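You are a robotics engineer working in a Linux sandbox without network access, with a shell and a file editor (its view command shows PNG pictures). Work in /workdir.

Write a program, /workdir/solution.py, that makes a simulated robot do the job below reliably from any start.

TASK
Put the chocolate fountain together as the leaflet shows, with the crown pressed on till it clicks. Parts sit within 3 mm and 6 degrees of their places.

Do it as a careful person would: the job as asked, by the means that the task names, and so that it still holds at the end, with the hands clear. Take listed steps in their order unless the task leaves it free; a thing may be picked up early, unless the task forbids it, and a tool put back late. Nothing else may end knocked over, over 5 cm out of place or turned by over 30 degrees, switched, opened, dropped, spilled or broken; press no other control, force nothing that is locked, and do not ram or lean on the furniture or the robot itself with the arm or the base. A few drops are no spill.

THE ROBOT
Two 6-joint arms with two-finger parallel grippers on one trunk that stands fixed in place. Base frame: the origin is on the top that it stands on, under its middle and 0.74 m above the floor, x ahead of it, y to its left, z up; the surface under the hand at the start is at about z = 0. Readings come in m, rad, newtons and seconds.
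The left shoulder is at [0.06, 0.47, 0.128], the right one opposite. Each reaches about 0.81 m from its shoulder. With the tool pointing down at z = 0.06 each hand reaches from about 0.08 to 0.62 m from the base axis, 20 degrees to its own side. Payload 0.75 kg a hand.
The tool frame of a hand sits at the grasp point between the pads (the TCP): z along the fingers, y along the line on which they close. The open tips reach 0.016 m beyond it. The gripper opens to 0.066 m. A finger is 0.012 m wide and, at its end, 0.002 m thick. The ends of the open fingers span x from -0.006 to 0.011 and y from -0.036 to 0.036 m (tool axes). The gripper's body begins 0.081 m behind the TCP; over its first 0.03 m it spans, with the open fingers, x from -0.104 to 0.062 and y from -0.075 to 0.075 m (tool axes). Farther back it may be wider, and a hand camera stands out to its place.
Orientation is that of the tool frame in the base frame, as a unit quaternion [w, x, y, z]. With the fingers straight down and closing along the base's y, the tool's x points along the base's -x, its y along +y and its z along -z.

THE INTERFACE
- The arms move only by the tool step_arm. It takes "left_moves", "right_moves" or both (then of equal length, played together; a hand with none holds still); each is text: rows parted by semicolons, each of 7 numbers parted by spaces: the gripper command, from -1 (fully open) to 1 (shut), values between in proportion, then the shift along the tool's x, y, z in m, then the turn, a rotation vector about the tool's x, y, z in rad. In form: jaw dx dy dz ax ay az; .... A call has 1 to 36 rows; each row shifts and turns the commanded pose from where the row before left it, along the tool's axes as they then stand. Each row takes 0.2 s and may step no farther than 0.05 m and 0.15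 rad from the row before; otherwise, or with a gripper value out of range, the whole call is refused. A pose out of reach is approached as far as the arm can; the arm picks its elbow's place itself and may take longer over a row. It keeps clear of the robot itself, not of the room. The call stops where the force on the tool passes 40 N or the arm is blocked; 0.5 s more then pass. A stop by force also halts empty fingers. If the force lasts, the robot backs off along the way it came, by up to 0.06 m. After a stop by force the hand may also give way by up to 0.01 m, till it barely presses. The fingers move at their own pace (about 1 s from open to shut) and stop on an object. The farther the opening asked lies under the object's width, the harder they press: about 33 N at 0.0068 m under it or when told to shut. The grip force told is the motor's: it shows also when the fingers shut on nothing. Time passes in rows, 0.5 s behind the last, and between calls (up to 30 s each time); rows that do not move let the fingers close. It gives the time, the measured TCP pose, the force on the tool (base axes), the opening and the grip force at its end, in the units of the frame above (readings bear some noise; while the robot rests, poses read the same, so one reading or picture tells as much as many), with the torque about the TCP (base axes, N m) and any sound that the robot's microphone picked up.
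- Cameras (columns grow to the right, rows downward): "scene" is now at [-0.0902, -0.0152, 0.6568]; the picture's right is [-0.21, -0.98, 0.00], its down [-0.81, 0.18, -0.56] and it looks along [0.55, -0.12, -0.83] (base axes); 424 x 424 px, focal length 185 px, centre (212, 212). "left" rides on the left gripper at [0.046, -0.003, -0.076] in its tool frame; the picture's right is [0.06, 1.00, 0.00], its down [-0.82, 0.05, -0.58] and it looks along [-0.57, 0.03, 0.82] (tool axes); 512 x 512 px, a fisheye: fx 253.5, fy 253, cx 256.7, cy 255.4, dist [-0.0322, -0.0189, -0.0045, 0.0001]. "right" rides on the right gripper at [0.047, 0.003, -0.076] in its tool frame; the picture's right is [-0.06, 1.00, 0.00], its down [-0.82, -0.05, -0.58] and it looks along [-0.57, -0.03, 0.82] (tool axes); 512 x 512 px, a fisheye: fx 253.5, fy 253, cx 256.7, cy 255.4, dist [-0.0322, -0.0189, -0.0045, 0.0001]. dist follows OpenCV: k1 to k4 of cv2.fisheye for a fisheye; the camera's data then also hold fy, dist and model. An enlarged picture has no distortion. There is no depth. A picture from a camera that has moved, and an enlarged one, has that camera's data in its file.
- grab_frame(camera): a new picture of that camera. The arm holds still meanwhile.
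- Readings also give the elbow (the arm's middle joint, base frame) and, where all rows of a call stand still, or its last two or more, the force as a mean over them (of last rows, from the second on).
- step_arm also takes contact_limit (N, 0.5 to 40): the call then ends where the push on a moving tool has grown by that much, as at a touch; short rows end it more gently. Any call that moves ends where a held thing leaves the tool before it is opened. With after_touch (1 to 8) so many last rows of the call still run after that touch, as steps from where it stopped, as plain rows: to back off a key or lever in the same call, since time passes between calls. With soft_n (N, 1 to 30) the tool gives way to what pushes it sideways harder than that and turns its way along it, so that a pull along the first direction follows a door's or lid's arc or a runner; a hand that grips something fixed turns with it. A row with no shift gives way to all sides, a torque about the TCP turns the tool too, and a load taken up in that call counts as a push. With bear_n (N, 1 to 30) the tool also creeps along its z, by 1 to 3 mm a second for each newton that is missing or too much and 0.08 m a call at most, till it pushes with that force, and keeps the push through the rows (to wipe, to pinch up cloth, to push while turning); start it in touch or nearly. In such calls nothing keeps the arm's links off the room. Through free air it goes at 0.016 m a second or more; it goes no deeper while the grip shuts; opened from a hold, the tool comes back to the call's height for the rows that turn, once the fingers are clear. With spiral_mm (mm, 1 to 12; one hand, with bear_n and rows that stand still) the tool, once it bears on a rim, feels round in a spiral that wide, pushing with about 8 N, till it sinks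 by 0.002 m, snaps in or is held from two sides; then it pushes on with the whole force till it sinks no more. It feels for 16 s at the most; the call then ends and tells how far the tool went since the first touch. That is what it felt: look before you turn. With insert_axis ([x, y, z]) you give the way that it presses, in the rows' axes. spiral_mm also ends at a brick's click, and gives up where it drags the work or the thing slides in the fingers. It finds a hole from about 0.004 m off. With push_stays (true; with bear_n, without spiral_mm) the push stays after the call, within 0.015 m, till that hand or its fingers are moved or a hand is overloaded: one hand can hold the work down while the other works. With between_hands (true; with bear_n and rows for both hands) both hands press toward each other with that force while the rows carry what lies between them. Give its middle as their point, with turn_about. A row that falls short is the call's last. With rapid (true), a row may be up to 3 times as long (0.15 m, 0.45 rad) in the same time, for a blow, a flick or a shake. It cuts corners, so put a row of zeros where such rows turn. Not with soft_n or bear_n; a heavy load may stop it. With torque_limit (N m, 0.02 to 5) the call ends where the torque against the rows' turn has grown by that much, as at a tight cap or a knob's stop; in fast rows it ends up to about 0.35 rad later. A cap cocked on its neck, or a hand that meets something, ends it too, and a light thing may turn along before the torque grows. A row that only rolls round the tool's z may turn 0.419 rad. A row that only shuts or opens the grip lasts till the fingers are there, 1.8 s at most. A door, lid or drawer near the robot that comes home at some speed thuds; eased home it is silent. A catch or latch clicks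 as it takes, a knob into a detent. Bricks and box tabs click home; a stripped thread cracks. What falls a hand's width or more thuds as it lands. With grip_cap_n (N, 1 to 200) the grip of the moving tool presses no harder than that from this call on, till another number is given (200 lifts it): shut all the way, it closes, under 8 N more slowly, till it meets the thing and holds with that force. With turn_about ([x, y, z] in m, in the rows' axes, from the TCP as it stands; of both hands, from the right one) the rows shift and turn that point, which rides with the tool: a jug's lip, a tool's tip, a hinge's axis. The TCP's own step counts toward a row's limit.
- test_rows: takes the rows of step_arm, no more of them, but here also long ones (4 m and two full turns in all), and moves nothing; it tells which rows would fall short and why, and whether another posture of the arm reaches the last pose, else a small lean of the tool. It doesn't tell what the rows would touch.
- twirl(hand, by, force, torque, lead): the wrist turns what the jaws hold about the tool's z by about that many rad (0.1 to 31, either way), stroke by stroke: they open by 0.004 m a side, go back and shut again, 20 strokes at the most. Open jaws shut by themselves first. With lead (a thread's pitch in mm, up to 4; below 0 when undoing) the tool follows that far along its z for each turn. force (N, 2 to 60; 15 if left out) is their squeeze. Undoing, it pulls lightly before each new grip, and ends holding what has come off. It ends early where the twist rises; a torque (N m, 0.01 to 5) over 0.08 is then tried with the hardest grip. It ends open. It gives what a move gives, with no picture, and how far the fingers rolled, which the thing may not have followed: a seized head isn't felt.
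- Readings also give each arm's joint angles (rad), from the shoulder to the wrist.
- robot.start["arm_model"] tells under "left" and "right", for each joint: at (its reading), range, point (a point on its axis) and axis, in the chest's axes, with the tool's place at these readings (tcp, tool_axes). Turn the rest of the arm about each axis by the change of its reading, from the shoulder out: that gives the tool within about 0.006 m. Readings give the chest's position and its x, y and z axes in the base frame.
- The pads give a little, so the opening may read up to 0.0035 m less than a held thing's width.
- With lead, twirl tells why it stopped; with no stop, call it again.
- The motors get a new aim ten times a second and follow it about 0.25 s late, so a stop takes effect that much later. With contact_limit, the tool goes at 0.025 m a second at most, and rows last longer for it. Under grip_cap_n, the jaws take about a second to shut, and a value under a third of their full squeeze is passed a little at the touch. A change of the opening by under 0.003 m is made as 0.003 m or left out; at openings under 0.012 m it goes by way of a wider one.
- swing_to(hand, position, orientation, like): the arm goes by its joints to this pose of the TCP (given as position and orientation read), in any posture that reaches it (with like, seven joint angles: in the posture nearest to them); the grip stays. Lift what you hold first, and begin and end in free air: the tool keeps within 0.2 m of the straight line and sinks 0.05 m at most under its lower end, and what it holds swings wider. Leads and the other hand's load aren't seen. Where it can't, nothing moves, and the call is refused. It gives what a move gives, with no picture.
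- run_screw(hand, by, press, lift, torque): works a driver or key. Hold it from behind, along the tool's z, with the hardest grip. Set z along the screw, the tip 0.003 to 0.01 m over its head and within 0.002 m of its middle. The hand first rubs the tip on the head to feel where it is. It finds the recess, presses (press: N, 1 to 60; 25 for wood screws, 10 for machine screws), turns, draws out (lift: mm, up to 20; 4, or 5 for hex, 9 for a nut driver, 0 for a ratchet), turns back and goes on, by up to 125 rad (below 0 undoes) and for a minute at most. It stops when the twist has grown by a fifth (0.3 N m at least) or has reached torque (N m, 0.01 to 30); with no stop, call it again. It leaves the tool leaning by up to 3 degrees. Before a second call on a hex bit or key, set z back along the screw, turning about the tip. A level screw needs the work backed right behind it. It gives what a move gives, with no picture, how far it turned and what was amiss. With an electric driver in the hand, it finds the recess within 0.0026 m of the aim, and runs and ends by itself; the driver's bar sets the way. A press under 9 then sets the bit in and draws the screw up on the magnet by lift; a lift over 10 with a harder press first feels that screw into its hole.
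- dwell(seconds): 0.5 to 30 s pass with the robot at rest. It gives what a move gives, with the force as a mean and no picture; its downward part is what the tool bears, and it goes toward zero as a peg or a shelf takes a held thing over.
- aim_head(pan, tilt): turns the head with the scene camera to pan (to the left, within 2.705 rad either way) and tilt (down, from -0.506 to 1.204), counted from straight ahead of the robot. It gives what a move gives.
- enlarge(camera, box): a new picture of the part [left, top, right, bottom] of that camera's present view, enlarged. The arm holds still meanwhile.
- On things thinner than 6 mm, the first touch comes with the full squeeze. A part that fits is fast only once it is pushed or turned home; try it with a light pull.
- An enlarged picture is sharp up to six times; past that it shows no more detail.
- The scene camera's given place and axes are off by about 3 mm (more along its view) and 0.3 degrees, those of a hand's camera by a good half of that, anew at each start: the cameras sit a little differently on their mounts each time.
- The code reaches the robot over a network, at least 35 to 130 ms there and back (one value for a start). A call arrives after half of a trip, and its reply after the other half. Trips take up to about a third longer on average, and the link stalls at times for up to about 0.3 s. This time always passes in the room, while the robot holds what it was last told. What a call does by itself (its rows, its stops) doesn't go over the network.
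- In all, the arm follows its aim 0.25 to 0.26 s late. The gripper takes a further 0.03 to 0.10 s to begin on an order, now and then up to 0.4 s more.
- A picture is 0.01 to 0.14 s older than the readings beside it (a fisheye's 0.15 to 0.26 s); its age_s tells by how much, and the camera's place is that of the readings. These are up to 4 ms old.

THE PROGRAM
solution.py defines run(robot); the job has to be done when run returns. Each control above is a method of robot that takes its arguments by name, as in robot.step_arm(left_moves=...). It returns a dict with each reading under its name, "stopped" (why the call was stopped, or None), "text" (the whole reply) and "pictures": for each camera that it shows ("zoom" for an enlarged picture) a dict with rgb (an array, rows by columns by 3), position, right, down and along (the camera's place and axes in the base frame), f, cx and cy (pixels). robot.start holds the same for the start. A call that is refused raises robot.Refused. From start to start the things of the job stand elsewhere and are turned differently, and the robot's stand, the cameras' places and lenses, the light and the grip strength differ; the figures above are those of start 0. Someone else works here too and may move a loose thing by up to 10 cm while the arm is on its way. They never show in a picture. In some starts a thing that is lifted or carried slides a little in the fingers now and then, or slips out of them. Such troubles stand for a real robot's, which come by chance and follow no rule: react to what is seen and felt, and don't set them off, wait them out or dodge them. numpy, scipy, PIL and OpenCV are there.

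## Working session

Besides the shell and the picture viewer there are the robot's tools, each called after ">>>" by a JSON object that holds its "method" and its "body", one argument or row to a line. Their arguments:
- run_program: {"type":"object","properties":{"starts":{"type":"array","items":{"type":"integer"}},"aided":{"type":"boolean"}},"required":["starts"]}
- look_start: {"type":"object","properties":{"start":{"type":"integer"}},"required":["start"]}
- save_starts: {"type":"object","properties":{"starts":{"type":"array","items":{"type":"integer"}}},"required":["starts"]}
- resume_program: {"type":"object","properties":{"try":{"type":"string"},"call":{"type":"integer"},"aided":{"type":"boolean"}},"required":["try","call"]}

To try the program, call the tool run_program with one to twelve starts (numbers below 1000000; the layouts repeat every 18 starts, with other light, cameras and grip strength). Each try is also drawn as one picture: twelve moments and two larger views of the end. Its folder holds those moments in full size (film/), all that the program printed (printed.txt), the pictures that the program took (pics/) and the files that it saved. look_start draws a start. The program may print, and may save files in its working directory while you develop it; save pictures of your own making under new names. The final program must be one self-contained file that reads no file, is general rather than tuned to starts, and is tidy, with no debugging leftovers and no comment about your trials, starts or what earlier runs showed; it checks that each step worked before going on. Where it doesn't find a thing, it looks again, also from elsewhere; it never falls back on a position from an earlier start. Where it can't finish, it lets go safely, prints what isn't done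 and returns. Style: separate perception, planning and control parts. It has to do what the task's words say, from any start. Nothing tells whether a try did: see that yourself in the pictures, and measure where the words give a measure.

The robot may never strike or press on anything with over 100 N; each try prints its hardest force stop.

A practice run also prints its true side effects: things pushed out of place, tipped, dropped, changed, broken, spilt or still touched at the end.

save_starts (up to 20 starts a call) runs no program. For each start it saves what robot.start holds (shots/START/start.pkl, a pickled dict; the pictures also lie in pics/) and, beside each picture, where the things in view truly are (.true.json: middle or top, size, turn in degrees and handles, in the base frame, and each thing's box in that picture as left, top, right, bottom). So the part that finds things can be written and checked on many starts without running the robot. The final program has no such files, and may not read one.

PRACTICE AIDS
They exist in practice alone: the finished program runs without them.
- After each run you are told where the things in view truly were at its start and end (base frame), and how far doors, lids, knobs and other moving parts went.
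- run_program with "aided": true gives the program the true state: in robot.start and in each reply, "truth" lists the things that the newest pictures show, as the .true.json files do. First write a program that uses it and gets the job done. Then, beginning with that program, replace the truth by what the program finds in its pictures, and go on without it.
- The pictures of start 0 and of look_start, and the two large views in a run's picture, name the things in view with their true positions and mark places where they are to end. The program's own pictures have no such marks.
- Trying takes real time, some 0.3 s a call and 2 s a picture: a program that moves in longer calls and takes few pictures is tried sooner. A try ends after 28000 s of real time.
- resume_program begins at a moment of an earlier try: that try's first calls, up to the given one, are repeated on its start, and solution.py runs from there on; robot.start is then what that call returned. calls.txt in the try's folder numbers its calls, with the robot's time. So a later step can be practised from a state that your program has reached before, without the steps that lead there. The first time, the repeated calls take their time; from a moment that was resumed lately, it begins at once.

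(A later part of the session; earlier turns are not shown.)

```bash
cd /workdir; ls; wc -l src/*.py dev/*.py
```

```text
build.sh
dev
mont.py
pics
runs
shots
solution.py
src
src_012
start0
tab.py
   129 src/a_math.py
   242 src/b_shapes.py
   104 src/c_picture.py
   168 src/d_match.py
    83 src/e_arm.py
    65 src/f_parts.py
   246 src/g_belief.py
   273 src/h_eyes.py
   182 src/i_servo.py
   283 src/j_plan.py
   494 src/k_job.py
    29 dev/armerr.py
    37 dev/armfit.py
    28 dev/armfit2.py
    35 dev/cal.py
    49 dev/cal2.py
    32 dev/e1.py
    32 dev/e2.py
    29 dev/e3.py
    35 dev/e4.py
    33 dev/e5.py
    28 dev/e6.py
    31 dev/e7.py
    41 dev/gcal.py
    19 dev/grip.py
     4 dev/lg.py
    24 dev/lib.py
    24 dev/prof.py
    20 dev/rect.py
    15 dev/s1.py
    38 dev/sag.py
    29 dev/stiff.py
    11 dev/t1.py
    31 dev/t10.py
    15 dev/t11.py
     9 dev/t12.py
    19 dev/t2.py
    17 dev/t3.py
    10 dev/t4.py
    24 dev/t5.py
    21 dev/t6.py
    27 dev/t7.py
     7 dev/t8.py
    13 dev/t9.py
     8 dev/tr.py
   131 dev/trace.py
    21 dev/util.py
    78 dev/x0.py
  3323 total
```

```bash
cd /workdir; cat src/j_plan.py
```

```text
# ======================================================================================
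# Planning: the leaflet's steps, grasps, viewpoints and routes
# ======================================================================================

@dataclasses.dataclass
class Seat:
    """A place for a part, `rise` above the foot of the thing `on`, or on the table; lengths in mm.

    The part is lowered from `clear` above it through the `gates`: the heights at which it could
    catch, each with the room that it has there. Its bore begins `mouth` above its foot. Seated, it
    can shift by about `play`, and lean by `rock` degrees."""
    on: str
    rise: float
    clear: float
    gates: tuple = ()
    mouth: float = 0.0
    play: float = 0.35
    rock: float = 0.4
    spot: tuple = (0, 0)


@dataclasses.dataclass
class Step:
    """One step of the leaflet. `holds` gives, for each way to hold the part, the height of the
    fingertips on it and its width there (mm); `tilts` the tool's tilts (degrees), best first."""
    part: str
    holds: tuple
    tilts: tuple
    seat: Seat
    clicks: bool = False


STEPS = (
    Step("basin", ((5, 36.5),), (25, 15, 32), Seat("base", 74, 50, ((13, 1.3),), play=0.2, rock=0.1)),
    Step("auger", ((132, 12),), (40, 30, 50, 20, 60), Seat("base", 87, 42, ((16.3, 0.5),), rock=0.6)),
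    Step("tower", ((90, 40.8), (54, 46.8)), (50, 57, 63, 43),
         Seat("basin", 2.8, 205, ((178, 3), (113, 1.2), (12.3, 1)), play=1, rock=0.25)),
    Step("large tier", ((25, 53),), (45, 52, 38, 58), Seat("tower", 30, 172, ((72, 1.5), (36, 0.6)), 20)),
    Step("middle tier", ((25, 47),), (45, 38, 52, 58), Seat("tower", 66, 136, ((80, 1.5), (36, 0.6)), 20)),
    Step("small tier", ((25, 41),), (45, 38, 52, 58), Seat("tower", 102, 100, ((44, 0.6),), 20)),
    Step("crown", ((8, 54),), (35, 45, 25, 55), Seat("tower", 159, 45, ((7, 0.5),), play=0.15), clicks=True),
    Step("guide", ((19, 17.8),), (35, 45, 25, 55), Seat("crown", 2.45, 45, ((16.5, 1), (7.7, 0.6)), play=0.2)),
)
SEATS = {step.part: step.seat for step in STEPS}
PEG = Seat("block", 14, 35, ((15, 0.5),))


@dataclasses.dataclass
class Grasp:
    """How a hand holds a part: raised by `tilt` from its axis, towards `bearing` in its frame."""
    hand: str
    tips: float
    width: float
    tilt: float
    bearing: float = 0.0

    @property
    def tool(self):
        """The tool's pose in the part's frame."""
        c, s = np.cos(self.tilt), np.sin(self.tilt)
        at = np.array([-max(16 * s - 5.5 * c - 3, 0), 0, self.tips + 16 * c + 5.5 * s]) * MM
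        return pose(about_z(self.bearing) @ at, tool_axes(self.bearing, self.tilt))

    @property
    def opening(self):
        return min((self.width + 22) * MM, WIDE_OPEN)


def backed(T, distance):
    """A tool pose drawn back along the fingers."""
    return T @ pose((0, 0, -distance))


class Planner:
    """Chooses poses and routes that keep the arms clear of everything known."""

    WALL = 0.76
    ROOM, ROOM_TO_SELF = 0.025, 0.036
    APPROACH, LIFT = 0.08, 0.04
    BEARINGS = np.arange(36) * 10 * DEG

    def __init__(self, world):
        self.world = world

    def obstacles(self, hand, but=(), other_arm=True):
        world, other = self.world, other_hand(hand)
        things = [apply(world.pose(name), CLOUDS[name]) for name in world.things
                  if name not in but and name != world.load(hand)]
        hulls = world.fixtures([other]) + (world.arm(other) if other_arm else [])
        return np.vstack(things + [apply(T, hull.cloud) for hull, T in hulls])

    def clearance(self, hand, q, points, gap=None, load=None, delicate=False):
        """The least distance of an arm, and of a load (name, pose in the tool), from the points, the
        wall, the table and its own stand; larger distances than 0.06 m are not told apart. In a
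        delicate move the fingertips may come close to the table."""
        *pieces, upper_arm, forearm = self.world.arm(hand, q, gap)
        if load:
            pieces.append((ENVELOPES[load[0]], self.world.tool(hand, q) @ load[1]))
        least = 0.06
        for hull, T in pieces:
            x, _, z = apply(T, hull.corners).T
            least = min(least, self.WALL - x.max(), z.min() * (4 if delicate and hull in FINGERS.values() else 1))
        own = np.vstack([apply(T, hull.cloud) for hull, T in self.world.fixtures([hand])[1:] + [upper_arm]])
        for group, cloud, extra in ((pieces + [upper_arm, forearm], points, 0), (pieces, own, self.ROOM_TO_SELF)):
            for hull, T in group:
                off = cloud - apply(T, hull.middle)
                near = np.einsum("ij,ij->i", off, off) < (hull.reach + least + extra) ** 2
                if near.any():
                    least = min(least, hull.distance(apply(inv(T), cloud[near])).min() - extra)
        return least

    def strain(self, hand, q):
        """How awkward a posture is; infinite near the limits of the joints and of the reach."""
        if self.world.kinematics[hand].slack(q) < 5 * DEG or q[4] < 13 * DEG or q[2] < 30 * DEG:
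            return np.inf
        elbow, roll, pitch, spin = q[2:] / DEG
        return ((roll / 90) ** 2 + (spin / 150) ** 2 + (max(32 - pitch, 0) / 16) ** 2
                + (max(55 - elbow, 0) / 25) ** 2)

    def cost(self, hand, poses, points, gap, least):
        """The cost of taking the hand through these poses."""
        postures = [self.world.solve(hand, T) for T in poses]
        strain = max(self.strain(hand, q) for q in postures)
        if strain == np.inf:
            return strain
        room = min(self.clearance(hand, q, points, gap, delicate=True) for q in postures)
        return np.inf if room < least else strain + (max(0.02 - room, 0) / 0.01) ** 2

    @staticmethod
    def blocks(pieces, eye, target):
        """Whether any of the pieces, fingers aside, is in the way of a view."""
        around = target + 0.02 * np.vstack([np.eye(3), -np.eye(3)])
        return any(hull.hides(apply(inv(T), eye), apply(inv(T), around)).any()
                   for hull, T in pieces if hull not in FINGERS.values())

    def seated(self, seat, height=0.0, yaw=0.0):
        """The pose of an upright part so far (m) above a seat. The lean of the thing under it is
        followed only a little way, so as not to push that over."""
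        T = self.world.pose(seat.on)
        tilt = swing(UP, T[:3, 2])
        axis = rot(unit(tilt) * min(np.linalg.norm(tilt), 0.7 * DEG))[:, 2]
        mouth = T[:3, 3] + np.r_[seat.spot, 0] + axis * ((seat.rise + seat.mouth) * MM + height)
        return pose(mouth - UP * seat.mouth * MM, about_z(heading(T) + yaw))

    def lookout(self, part, grasp):
        """The tool's pose from which a grasp begins: back from the part, and above its top."""
        T = backed(self.world.pose(part) @ grasp.tool, self.APPROACH)
        top = apply(self.world.pose(part), ENVELOPES[part].corners)[:, 2].max()
        return shifted(T, UP * max(top + 0.03 - T[2, 3], 0))

    def fetch_cost(self, part, grasp, points):
        T = self.world.pose(part) @ grasp.tool
        poses = [T, backed(T, 0.035), backed(T, self.APPROACH), shifted(T, self.LIFT * UP), self.lookout(part, grasp)]
        return self.cost(grasp.hand, poses, points, grasp.opening, 0.004)

    def fit_cost(self, hand, seat, tool, width, yaw, points):
        """The cost of seating a part at that yaw, the tool having the pose `tool` in its frame."""
        poses = [self.seated(seat, share * seat.clear * MM, yaw) @ tool for share in (0, 0.3, 1)]
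        poses += [backed(poses[0], back) for back in (0.03, self.APPROACH)]
        cost = self.cost(hand, poses, points, width + 0.008, 0.002)
        if cost < np.inf:
            pieces = self.world.arm(hand, self.world.solve(hand, poses[1]))
            cost += 0.7 * self.blocks(pieces, self.world.pose("scene")[:3, 3], self.seated(seat, 0.03)[:3, 3])
        return cost

    def grasp(self, step, failed, threaded):
        """The best way to take the step's part, unlike the hands and tool poses that have `failed`.
        If no hand can both fetch and fit it, one that can fetch it will do, to bring it nearer."""
        world, best, count = self.world, (np.inf, None), len(self.BEARINGS)
        turns = np.arange(0, count, count // 4 if step.part == "auger" else 1)
        for hand, (k, hold), (n, tilt) in itertools.product(HANDS, enumerate(step.holds), enumerate(step.tilts)):
            points = self.obstacles(hand, [step.part], other_arm=False)
            grasps = [Grasp(hand, *hold, tilt * DEG, bearing) for bearing in self.BEARINGS]
            fetches = [0.6 * self.fetch_cost(step.part, grasp, points) + 0.3 * n + k for grasp in grasps]
            if min(fetches) >= best[0]:
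                continue
            fits = np.array([self.fit_cost(hand, step.seat, grasps[0].tool, hold[1] * MM, yaw, points)
                             for yaw in self.BEARINGS])
            for i, (grasp, cost) in enumerate(zip(grasps, fetches)):
                T = world.pose(step.part) @ grasp.tool
                if threaded:
                    cost += self.fit_cost(hand, step.seat, grasp.tool, hold[1] * MM,
                                          heading(world.pose(step.part, step.seat.on)), points)
                else:
                    cost += min(fits[(i + turns) % count].min(), 30)
                cost += sum(0.5 + 3 * (np.linalg.norm(twist_between(T, B)[3:]) < 25 * DEG)
                            for side, B in failed if side == hand)
                best = min(best, (cost, grasp), key=lambda item: item[0])
        return best[1]

    def yaw(self, hand, seat):
        """The best yaw at which the hand can seat what it holds, or None."""
        part, points = self.world.load(hand), self.obstacles(hand, other_arm=False)
        tool, yaws = self.world.pose(hand + " tool", part), self.BEARINGS[::9 if part == "auger" else 1]
        costs = [self.fit_cost(hand, seat, tool, self.world.gaps[hand], yaw, points) for yaw in yaws]
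        return yaws[np.argmin(costs)] if min(costs) < np.inf else None

    def spare_seat(self, hand):
        """A free place for what the hand holds, near the middle where both arms reach, or None."""
        part, points = self.world.load(hand), self.obstacles(hand, other_arm=False)
        if part == "auger" and "block" in self.world.things and self.yaw(hand, PEG) is not None:
            return PEG
        spots = itertools.product(np.arange(0.12, 0.56, 0.04), np.arange(-0.6, 0.61, 0.04))
        for spot in sorted(spots, key=lambda spot: np.hypot(spot[0] - 0.32, spot[1])):
            seat = Seat(None, 0, 45, spot=spot)
            if ENVELOPES[part].distance(points - (*spot, 0)).min() > 0.05 and self.yaw(hand, seat) is not None:
                return seat
        return None

    def viewpoint(self, hand, target, avoid=(), across=None):
        """A posture in which the hand's camera sees a point, clear of the pieces `avoid`: from close
        by and across the bearing `across` if that is given, else from high above."""
        world, points = self.world, self.obstacles(hand)
        points = np.vstack([points] + [apply(T, hull.cloud) for hull, T in avoid])
        straight, scene, options = world.kinematics[hand].bearing(target), world.pose("scene")[:3, 3], []
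        for turn, rise, far in itertools.product(range(-75, 76, 15), (18, 28, 40, 55), (0.19, 0.23, 0.28, 0.35)):
            bearing = straight + turn * DEG
            eye = target - far * about_z(bearing) @ about_y(rise * DEG)[:, 0]
            T = pose(eye, tool_axes(bearing, (62 - rise) * DEG)) @ pose(-world.mounts[hand][:3, 3])
            q, width = world.solve(hand, T), far / 0.15 + rise / 30
            cost = -width if across is None else width + 1.5 * np.cos(bearing - across) ** 2
            options.append((cost + 0.3 * self.strain(hand, q), q, eye))
        for cost, q, eye in sorted(options, key=lambda item: item[0]):
            if (cost < np.inf and self.clearance(hand, q, points, WIDE_OPEN) > 0.035
                    and not self.blocks(avoid, eye, target) and not self.blocks(world.arm(hand, q), scene, target)):
                return q
        return None

    def rest(self, hand, waist=None, tilt=25 * DEG, height=0.32):
        """The folded posture of an arm, turned outwards unless `waist` is given."""
        kinematics = self.world.kinematics[hand]
        waist = 0.35 * np.sign(kinematics.shoulder[1]) if waist is None else waist
        at = kinematics.shoulder * (1, 1, 0) + about_z(waist) @ (0.14 + 0.2 * np.sin(tilt), 0, height)
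        return kinematics.solve(pose(at, tool_axes(waist, tilt)))

    def detours(self, hand, q):
        """Raised, drawn-in and folded postures near a posture."""
        world, T, inwards = self.world, self.world.tool(hand, q), about_z(q[0]) @ (-1, 0, 0)
        poses = [shifted(T, up * UP + back * inwards)
                 for up, back in ((0.05, 0), (0.12, 0), (0.2, 0), (0.05, 0.1), (0.12, 0.1), (0.22, 0.1))]
        poses += [backed(T, 0.06), shifted(T, 0.1 * UP - 0.06 * inwards)]
        aside = wrap(np.arctan2(-T[0, 1], T[1, 1]) - world.kinematics[hand].bearing(T[:3, 3]))
        if abs(aside) > 45 * DEG:
            poses += [shifted(turned(T, -share * aside * UP, T[:3, 3]), up * UP)
                      for share, up in ((0.3, 0.12), (0.3, 0.2), (0.6, 0.2), (0.6, 0.28))]
        tilt = min(np.arccos(-T[2, 2]), 60 * DEG)
        postures = [world.solve(hand, B) for B in poses] + [self.rest(hand, q[0], tilt, h) for h in (0.32, 0.44)]
        return [posture for posture in postures if self.strain(hand, posture) < np.inf]

    def route(self, hand, goal):
        """Postures that lead from the present one to `goal` on the shortest clear way, or None."""
        world, start = self.world, self.world.joints(hand)
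        name, points = world.load(hand), self.obstacles(hand)
        load = name and (name, world.pose(name, hand + " tool"))
        nodes = [start, goal] + self.detours(hand, start) + self.detours(hand, goal)
        ends = [(q, self.clearance(hand, q, points, load=load)) for q in (start, goal)]
        weights = np.array([2, 2, 1.5, 0.4, 0.6, 0.3])

        def clear(a, b, room):
            for q in np.linspace(a, b, int(np.linalg.norm((a - b) * weights) / 0.09) + 3)[1:-1]:
                needed = min([room] + [have - 0.003 + 0.04 * np.linalg.norm((q - end) * weights)
                                       for end, have in ends])
                if self.clearance(hand, q, points, load=load) < needed:
                    return False
                if load and lean(world.tool(hand, q) @ load[1]) > lean(world.pose(name)) + 35 * DEG:
                    return False
            return True

        for room in (self.ROOM, 0.4 * self.ROOM):
            queue, reached = [(0.0, [0])], set()
            while queue:
                length, path = heapq.heappop(queue)
                if path[-1] in reached or (len(path) > 1 and not clear(nodes[path[-2]], nodes[path[-1]], room)):
                    continue
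                if path[-1] == 1:
                    return [nodes[k] for k in path[1:]]
                reached.add(path[-1])
                for k in set(range(len(nodes))) - reached:
                    stretch = np.linalg.norm((nodes[k] - nodes[path[-1]]) * weights) + 0.1
                    heapq.heappush(queue, (length + stretch, path + [k]))
        return None
```

```bash
cd /workdir; cat src/k_job.py
```

```text
# ======================================================================================
# Control: keeping track of the things on the table
# ======================================================================================

class Workshop:
    """What all steps share: the arms, the eyes, the planner, the parts fitted so far (`stack`), the
    things whose place is in doubt (`lost`) and the parts that have been picked up (`handled`)."""

    THINGS = ("base", "basin", "leaflet", "large tier", "middle tier", "small tier", "block", "auger", "tower",
              "crown", "guide")
    LOOKOUTS = ((0.3, 0.2), (0.3, -0.2), (0.52, 0.2), (0.52, -0.2), (0.32, 0.5), (0.32, -0.5), (0.1, 0.2),
                (0.1, -0.2))

    def __init__(self, robot):
        self.world = World(robot.start)
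        self.belief, self.link = self.world.belief, Link(robot, self.world)
        self.eyes, self.planner = Eyes(self.link), Planner(self.world)
        self.finder = Finder(self.eyes)
        self.arms = {hand: Arm(self.link, hand) for hand in HANDS}
        self.stack, self.lost, self.handled = ["base"], set(self.THINGS), set()

    def travel(self, hand, goal):
        self.arms[hand].anchor()
        route = None if goal is None else self.planner.route(hand, goal)
        if route is None:
            raise Setback(f"there is no clear way for the {hand} arm")
        self.arms[hand].follow(route)

    def park(self, *hands):
        for hand in hands:
            rest = self.planner.rest(hand)
            if np.abs(self.arms[hand].q - rest).max() > 5 * DEG:
                self.travel(hand, rest)

    def survey(self):
        """Folds the arms out of view and looks for everything."""
        for hand, arm in self.arms.items():
            arm.anchor()
            raised = self.world.solve(hand, shifted(self.world.tool(hand), 0.04 * UP))
            with contextlib.suppress(Setback):
                arm.follow([q for q in (raised, self.planner.rest(hand, arm.q[0]), self.planner.rest(hand))
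                            if q is not None])
        self.eyes.aim_head(0.0, 1.05)
        picture = self.finder.overview("scene", Finder.TABLE)
        for name in self.THINGS:
            self.search("scene", name, Finder.TABLE, picture)

    def landmark(self, name):
        """What shows best where a thing is: the basin hides the base once it is on."""
        return "basin" if name == "base" and "basin" in self.stack else name

    def search(self, camera, name, region, picture=None):
        """Looks for a thing in a region, in all the ways in which it may have come to rest."""
        finder, mark, seat = self.finder, self.landmark(name), SEATS.get(name)
        picture = picture or finder.overview(camera, region)
        if mark != name:
            rest = shifted(self.world.pose(mark), -self.world.pose(mark)[:3, 3] * (1, 1, 0))
            found = finder.on_table(picture, camera, mark, [rest], region, name)
        elif name in self.handled:
            heights = [seat.rise + height for height, _ in ((0, 0), *seat.gates)]
            found = (finder.on_thing(camera, name, seat.on, heights)
                     or name == "auger" and finder.on_thing(camera, name, PEG.on, [PEG.rise])
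                     or finder.on_table(picture, camera, name, standing(name) + fallen(name), region))
        else:
            found = (name == "auger" and finder.on_thing(camera, name, PEG.on, [PEG.rise])
                     or finder.on_table(picture, camera, name, standing(name), region))
        if found:
            self.lost.discard(name)
        return found

    def locate(self, name):
        """Looks for a thing where it last was and then all over the table, with the head's camera
        and then with the hands'."""
        self.park(*HANDS)
        last = [self.world.pose(name)[:3, 3] * (1, 1, 0)] if name in self.belief.frames else []
        if any(self.search("scene", name, region)
               for region in [self.finder.region(point, 0.2) for point in last] + [Finder.TABLE]):
            return True
        views = [(hand, point) for point in last for hand in HANDS]
        for hand, point in views + [(HANDS[y < 0], np.array([x, y, 0])) for x, y in self.LOOKOUTS]:
            if self.world.load(hand):
                continue
            with contextlib.suppress(Setback):
                self.park(other_hand(hand))
                self.arms[hand].set_jaw(WIDE_OPEN)
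                self.travel(hand, self.planner.viewpoint(hand, point))
                if self.search(hand, name, self.finder.region(point, 0.2)):
                    return True
        return False

    def take_stock(self, names=THINGS):
        """Checks that things are still in their places, as far as the head sees them."""
        for name in names:
            mark = self.landmark(name)
            if (name in self.world.things and name not in self.stack[1:] and self.eyes.in_view("scene", mark)
                    and mark not in self.eyes.look("scene", [mark], self.world.pile(mark))):
                self.lost.add(name)

    def allow_for_play(self):
        """Allows for the little that the fitted parts may have shifted since the last look."""
        self.world.loosen("base", 0.08)
        for part in self.stack[1:]:
            seat, T = SEATS[part], self.belief.frames[part].T
            spread = scatter([seat.play, seat.play, 0.4], [seat.rock, seat.rock, 2 * (part == "auger")])
            self.belief.fade(part, 0.88, spread, pose(UP * seat.rise * MM, about_z(heading(T))))

    def offset(self, part):
        """How far a part is from its seat: to the side, in height and by its lean."""
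        T = self.world.pose(part, SEATS[part].on)
        return np.hypot(*T[:2, 3]), T[2, 3] - SEATS[part].rise * MM, lean(T)

    def is_seated(self, part):
        aside, height, tilt = self.offset(part)
        return aside < 2.7 * MM and abs(height) < 2.2 * MM and tilt < 4 * DEG

    def is_threaded(self, part):
        """Whether a part is on its way into its seat."""
        aside, height, tilt = self.offset(part)
        return aside < 0.015 and -0.01 < height < SEATS[part].clear * MM - 0.015 and tilt < 30 * DEG


# ======================================================================================
# Control: fetching a part and fitting it
# ======================================================================================

class Handling:
    """One attempt to fetch a part with a hand and to seat it."""

    HOVER, FEEL, STROKE = 3.5 * MM, 4 * MM, 9 * MM
    RETRIES = ((0, 0, 0), (0, 0, 0), (0.5, 0, 3), (-0.5, 0, -3), (0, 0.5, 6), (0, -0.5, -6))

    def __init__(self, shop, step, grasp):
        self.shop, self.step, self.grasp = shop, step, grasp
        self.world, self.eyes, self.planner = shop.world, shop.eyes, shop.planner
        self.part, self.hand, self.arm = step.part, grasp.hand, shop.arms[grasp.hand]
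        self.tool, self.cameras = self.hand + " tool", ["scene"]
        self.seat, self.yaw, self.bias = step.seat, 0.0, pose()

    def run(self):
        self.fetch()
        if self.shop.is_threaded(self.part):
            self.yaw = heading(self.world.pose(self.part, self.seat.on))
            if self.part == "auger":
                self.yaw -= wrap(self.yaw, 90 * DEG)
        else:
            self.lift()
            self.bring()
        self.watch()
        self.insert()
        if self.step.clicks and not self.shop.link.clicks:
            self.press()
        self.let_go()

    # ---- picking up ----

    def sight(self):
        """Looks at the part with the hand's camera, and checks that the grasp is still possible."""
        if self.part not in self.eyes.look(self.hand, [self.part], self.world.pile(self.part)):
            self.shop.lost.add(self.part)
            raise Setback(f"the {self.part} is not where it was")
        points = self.planner.obstacles(self.hand, [self.part])
        if self.planner.fetch_cost(self.part, self.grasp, points) == np.inf:
            raise Setback(f"the {self.part} cannot be taken from this side")

    def fetch(self):
        self.shop.park(other_hand(self.hand))
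        self.arm.set_jaw(self.grasp.opening)
        self.shop.travel(self.hand, self.world.solve(self.hand, self.planner.lookout(self.part, self.grasp)))
        self.shop.take_stock(name for name in ("base", "auger", "tower") if name != self.part)
        if self.shop.lost:
            raise Setback("something has been moved")
        for back, across in ((Planner.APPROACH, 6), (0.035, 2), (0, 1.2), (0, 1)):
            self.sight()
            self.arm.settle(backed(self.world.pose(self.part) @ self.grasp.tool, back),
                            margins(across, max(across, 1.2), 0.6 + 0.4 * across, 3))
        self.shop.handled.add(self.part)
        self.arm.set_jaw(0)
        if abs(self.world.gaps[self.hand] / MM - self.grasp.width + 1.2) > 4:
            raise Setback(f"the fingers have not got the {self.part}")
        self.take_hold()

    def take_hold(self):
        """From now on the part moves with the tool, midway between the fingers."""
        self.world.loosen(self.part, 0.7)
        self.world.belief.attach(self.part, self.tool)
        self.world.loosen(self.part, 1)
        G, point = self.world.pose(self.part, self.tool), UP * (self.grasp.tips + 8) * MM
        h = np.r_[G[1, :3], np.cross(point, G[1, :3])] / (0.4 * MM)
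        self.world.belief.absorb(self.part, self.tool, G, np.outer(h, h), -h * apply(G, point)[1] / (0.4 * MM))

    def check_hold(self, slide, others=()):
        """Looks at how the part lies in the fingers, as it may have slid by about so many mm, and at
        the other things; returns what it has seen."""
        if self.world.gaps[self.hand] < 3 * MM:
            self.world.forget(self.part)
            raise Setback(f"the {self.part} has slipped out")
        self.world.loosen(self.part, slide)
        frame = cylinder(self.world.pose(self.part), min(ENVELOPES[self.part].reach / MM, 40), -15, 45)
        seen = self.eyes.look(self.hand, [self.part, *others[:1]], others, frame)
        if self.part not in seen and not self.shop.finder.in_hand(self.hand, self.part):
            raise Setback(f"the {self.part} is not seen in the hand")
        return seen

    def lift(self):
        if self.step.clicks:
            self.shop.link.clicks = 0
        self.arm.step(shifted(self.world.tool(self.hand), Planner.LIFT * UP))
        self.check_hold(2)

    # ---- taking it there ----

    def goal(self, height):
        """The tool's pose that holds the part upright so far (m) above its seat."""
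        return self.planner.seated(self.seat, height, self.yaw) @ self.bias @ self.world.pose(self.tool, self.part)

    def mouth(self):
        """The mouth of the part's bore, in the tool's frame."""
        return apply(self.world.pose(self.part, self.tool), UP * self.seat.mouth * MM)

    def height(self):
        """How far the part is above its seat."""
        return self.world.pose(self.part, self.seat.on)[2, 3] - self.seat.rise * MM

    def carry(self, seat):
        yaw = seat and self.planner.yaw(self.hand, seat)
        if yaw is None:
            raise Setback(f"the {self.part} cannot be set down as it is held")
        self.seat, self.yaw, self.bias = seat, yaw, pose()
        self.shop.travel(self.hand, self.world.solve(self.hand, self.goal(seat.clear * MM)))
        self.check_hold(3)

    def bring(self):
        """Carries the part over the fountain, which is looked for again if it is not there."""
        for _ in range(3):
            self.carry(self.seat)
            if self.observe():
                return
            if not self.shop.locate("base"):
                break
        raise Setback("the fountain is not where it was")

    def watch(self):
        """Takes the other hand's camera to where it sees the part go in from the side."""
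        other, T = other_hand(self.hand), self.goal(0)
        postures = [self.world.solve(self.hand, B) for B in (T, backed(T, Planner.APPROACH))]
        avoid = [piece for q in postures if q is not None for piece in self.world.arm(self.hand, q)]
        target = self.planner.seated(self.seat, (self.seat.gates[-1][0] + self.seat.mouth + 4) * MM)[:3, 3]
        viewpoint = self.planner.viewpoint(other, target, avoid, np.arctan2(T[1, 2], T[0, 2]))
        with contextlib.suppress(Setback):
            self.shop.arms[other].set_jaw(WIDE_OPEN)
            self.shop.travel(other, viewpoint)
            self.cameras = ["scene", other]
            if self.part == "auger" and self.seat.on == "base" and not self.shop.is_threaded(self.part):
                self.eyes.find_turn(other, "base", SHAFT, 90 * DEG)

    # ---- putting it in ----

    def observe(self):
        """Looks at the part and at what it is to go on, with all cameras; tells whether that is there."""
        self.shop.allow_for_play()
        below = list(dict.fromkeys([self.seat.on] + self.world.pile(self.seat.on)))
        seen = self.check_hold(0.5, below)
        radius = np.abs(ENVELOPES[self.part].corners[:, 0]).max() / MM
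        frame = cylinder(self.world.pose(self.part), np.clip(radius, 25, 60), -45, 45)
        for camera in self.cameras:
            for name, support in self.eyes.look(camera, below[:1], below + [self.part], frame).items():
                seen[name] = max(support, seen.get(name, 0))
        return max(seen.get(name, 0) for name in below) > Eyes.FAIR_SUPPORT

    def tolerance(self, across):
        slender = self.part in ("tower", "auger")
        return margins(across, 2.0, 0.6 if slender else 1.0, 1.2 if self.part == "auger" else 8)

    def move(self, height, across, touching=False):
        self.arm.step(self.goal(height), self.tolerance(across), self.mouth(), 0.005, touching)

    def line_up(self, height, across):
        """Brings the part over its seat, at that height, by what the cameras show."""
        tolerance = self.tolerance(max(across, 1))
        for _ in range(5):
            if not self.observe() and not self.observe():
                raise Setback(f"the {self.seat.on} is not where it was")
            near = within(self.arm.error(self.goal(height), self.mouth()), 3 * tolerance)
            self.arm.settle(self.goal(height), tolerance, self.mouth(), tries=3)
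            if near:
                return

    def descend(self, height, across, touching):
        """Lowers the part in short strokes, aiming anew where it sticks; tells whether it got there."""
        stuck = 0
        while self.height() > max(height + 2 * MM, 0.7 * MM) and stuck < 3:
            before = self.height()
            strokes = np.ceil((before - height) / (self.FEEL if stuck else self.STROKE))
            self.move(before - (before - height) / strokes, across, touching)
            stuck = stuck + 1 if self.height() > before - MM else 0
        return stuck < 3

    def feel_through(self, contact, across):
        """Tries to get the part past the height at which it could catch. Where it does catch, it
        bears lightly while it is aimed anew."""
        for _ in range(4):
            self.move(contact - self.FEEL, across, touching=True)
            if self.height() < contact - 2 * MM:
                self.check_hold(0.7)
                return self.height() < contact - 1.5 * MM
        return False

    def insert(self):
        touching = False
        if self.height() > self.seat.clear * MM - 0.015:
            self.line_up(self.seat.clear * MM, 2.5)
        for contact, across in ((contact * MM, across) for contact, across in self.seat.gates):
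            if self.height() > contact - 3 * MM:
                self.descend(contact + self.HOVER, max(across, 1), touching)
                for x, y, turn in self.RETRIES:
                    self.bias = pose((x * MM, y * MM, 0), about_z(turn * DEG))
                    self.line_up(contact + self.HOVER, across)
                    if self.feel_through(contact, across):
                        break
                    self.eyes.shake(self.hand, 4)
                else:
                    raise Setback(f"the {self.part} catches")
            touching = across < 1
        self.bias[:3, 3] = 0
        for _ in range(3):
            self.descend(-2.5 * MM, 0.7, touching=True)
            self.eyes.shake(self.hand, 4)
            self.observe()
            if self.height() < 1.6 * MM:
                return
            self.line_up(self.height() + self.HOVER, 0.7)
        raise Setback(f"the {self.part} does not go down")

    def press(self):
        """Presses the part straight down, harder and harder, till it clicks."""
        q = self.arm.q
        point = apply(self.arm.kinematics.tool(q), apply(self.world.pose(self.part, self.tool), UP * 7 * MM))
        with contextlib.suppress(Setback):
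            for force in range(5, 56, 5):
                self.arm.push(q, -force * UP, point)
                if self.shop.link.clicks:
                    break

    # ---- letting go ----

    def release(self, carrier):
        """Opens the fingers and draws the hand back."""
        self.arm.relax()
        self.arm.set_jaw(min((self.grasp.width + 12) * MM, WIDE_OPEN))
        if self.world.load(self.hand):
            self.world.belief.attach(self.part, carrier)
            self.world.loosen(self.part, 2)
        self.arm.step(backed(self.world.tool(self.hand), Planner.APPROACH))

    def let_go(self):
        self.release(self.seat.on)
        self.shop.allow_for_play()
        seen = [name for camera in [self.hand] + self.cameras
                for name in self.eyes.look(camera, [self.part], self.world.pile(self.part))]
        if self.part not in seen:
            self.shop.lost.add(self.part)
            raise Setback(f"the {self.part} is not seen in its seat")

    def set_aside(self):
        """Takes the held part off the fountain and over a free place, or back onto its peg."""
        self.arm.relax()
        if self.shop.is_threaded(self.part):
            top = self.seat.clear * MM
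            for height in np.linspace(self.height(), top, int((top - self.height()) / 0.015) + 2)[1:]:
                self.move(height, 1, touching=True)
        self.shop.park(other_hand(self.hand))
        self.cameras = ["scene"]
        self.carry(self.planner.spare_seat(self.hand))
        if self.seat.gates:
            self.watch()
            self.insert()

    def sink(self):
        """Lowers the held part straight down till it rests."""
        T = self.world.tool(self.hand)
        drop = apply(self.world.pose(self.part), ENVELOPES[self.part].corners)[:, 2].min() + 3 * MM
        for depth in np.linspace(0, drop, int(drop / 0.008) + 2)[1:]:
            self.arm.step(shifted(T, -depth * UP), touching=True)
            if self.world.tool(self.hand)[2, 3] > T[2, 3] - depth + 5 * MM:
                break

    def abandon(self):
        """After a setback: sets a held part down safely, and takes the hand away."""
        for action in (self.set_aside, self.sink):
            if self.world.load(self.hand):
                with contextlib.suppress(Setback):
                    action()
        if self.arm.jaw == 1:
            self.shop.lost.add(self.part)
            self.release(None)
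        elif self.part in self.world.things:
            T = self.world.tool(self.hand)
            if np.linalg.norm(T[:3, 3] - (self.world.pose(self.part) @ self.grasp.tool)[:3, 3]) < 0.05:
                self.arm.step(backed(T, 0.06))


# ======================================================================================
# Control: the job
# ======================================================================================

class Job:
    """Works through the leaflet, trying a step again after a setback."""

    ATTEMPTS = 7

    def __init__(self, robot):
        self.shop = Workshop(robot)
        self.attempts = {step.part: 0 for step in STEPS}
        self.failed = {step.part: [] for step in STEPS}

    def is_done(self, step):
        shop = self.shop
        return (step.part in shop.world.things and step.part not in shop.lost
                and shop.world.parent(step.part) == step.seat.on and shop.is_seated(step.part)
                and (not step.clicks or shop.link.clicks > 0))

    def prepare(self, step):
        """Makes sure of where the things are; the fountain and the step's part have to be found."""
        shop = self.shop
        shop.take_stock()
        needed = ("base", step.part)
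        for name in shop.THINGS:
            if name in shop.lost or name in needed and name not in shop.world.things:
                if not shop.locate(name) and name in needed:
                    shop.handled.update(needed[1:])
                    raise Setback(f"the {name} is not found")
                shop.lost.discard(name)
        if step.part == "auger":
            shop.eyes.find_turn("scene", "base", SHAFT, 90 * DEG)

    def attempt(self, step):
        shop = self.shop
        self.prepare(step)
        if not self.is_done(step):
            grasp = shop.planner.grasp(step, self.failed[step.part], shop.is_threaded(step.part))
            if grasp is None:
                raise Setback(f"neither hand can take the {step.part}")
            handling, T = Handling(shop, step, grasp), shop.world.pose(step.part) @ grasp.tool
            try:
                handling.run()
            except Setback:
                if step.part not in shop.lost and step.part in shop.world.things:
                    self.failed[step.part].append((grasp.hand, T))
                handling.abandon()
                raise
        if not self.is_done(step):
            raise Setback(f"the {step.part} is not home")
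        shop.stack.append(step.part)

    def review(self):
        """Folds the arms away and takes back the last steps if their parts have come out of place."""
        shop = self.shop
        shop.park(*HANDS)
        while len(shop.stack) > 1:
            top = shop.stack[-1]
            shop.allow_for_play()
            seen = shop.eyes.look("scene", [top], shop.stack)
            if top in seen and shop.is_seated(top):
                return
            if not seen:
                shop.take_stock(["base"])
                if "base" in shop.lost:
                    return
            shop.lost.add(shop.stack.pop())
            if seen.keys() - {top}:
                return

    def run(self):
        shop, trouble = self.shop, None
        shop.survey()
        while len(shop.stack) <= len(STEPS):
            step = STEPS[len(shop.stack) - 1]
            self.attempts[step.part] += 1
            if self.attempts[step.part] > self.ATTEMPTS:
                break
            try:
                self.attempt(step)
                if step is STEPS[-1]:
                    self.review()
            except (Setback, np.linalg.LinAlgError) as setback:
                trouble = setback
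                with contextlib.suppress(Setback):
                    self.review()
        missing = [step.part for step in STEPS if step.part not in shop.stack]
        print(f"Not fitted: {', '.join(missing)} ({trouble})." if missing else "The fountain is put together.")


def run(robot):
    Job(robot).run()
```

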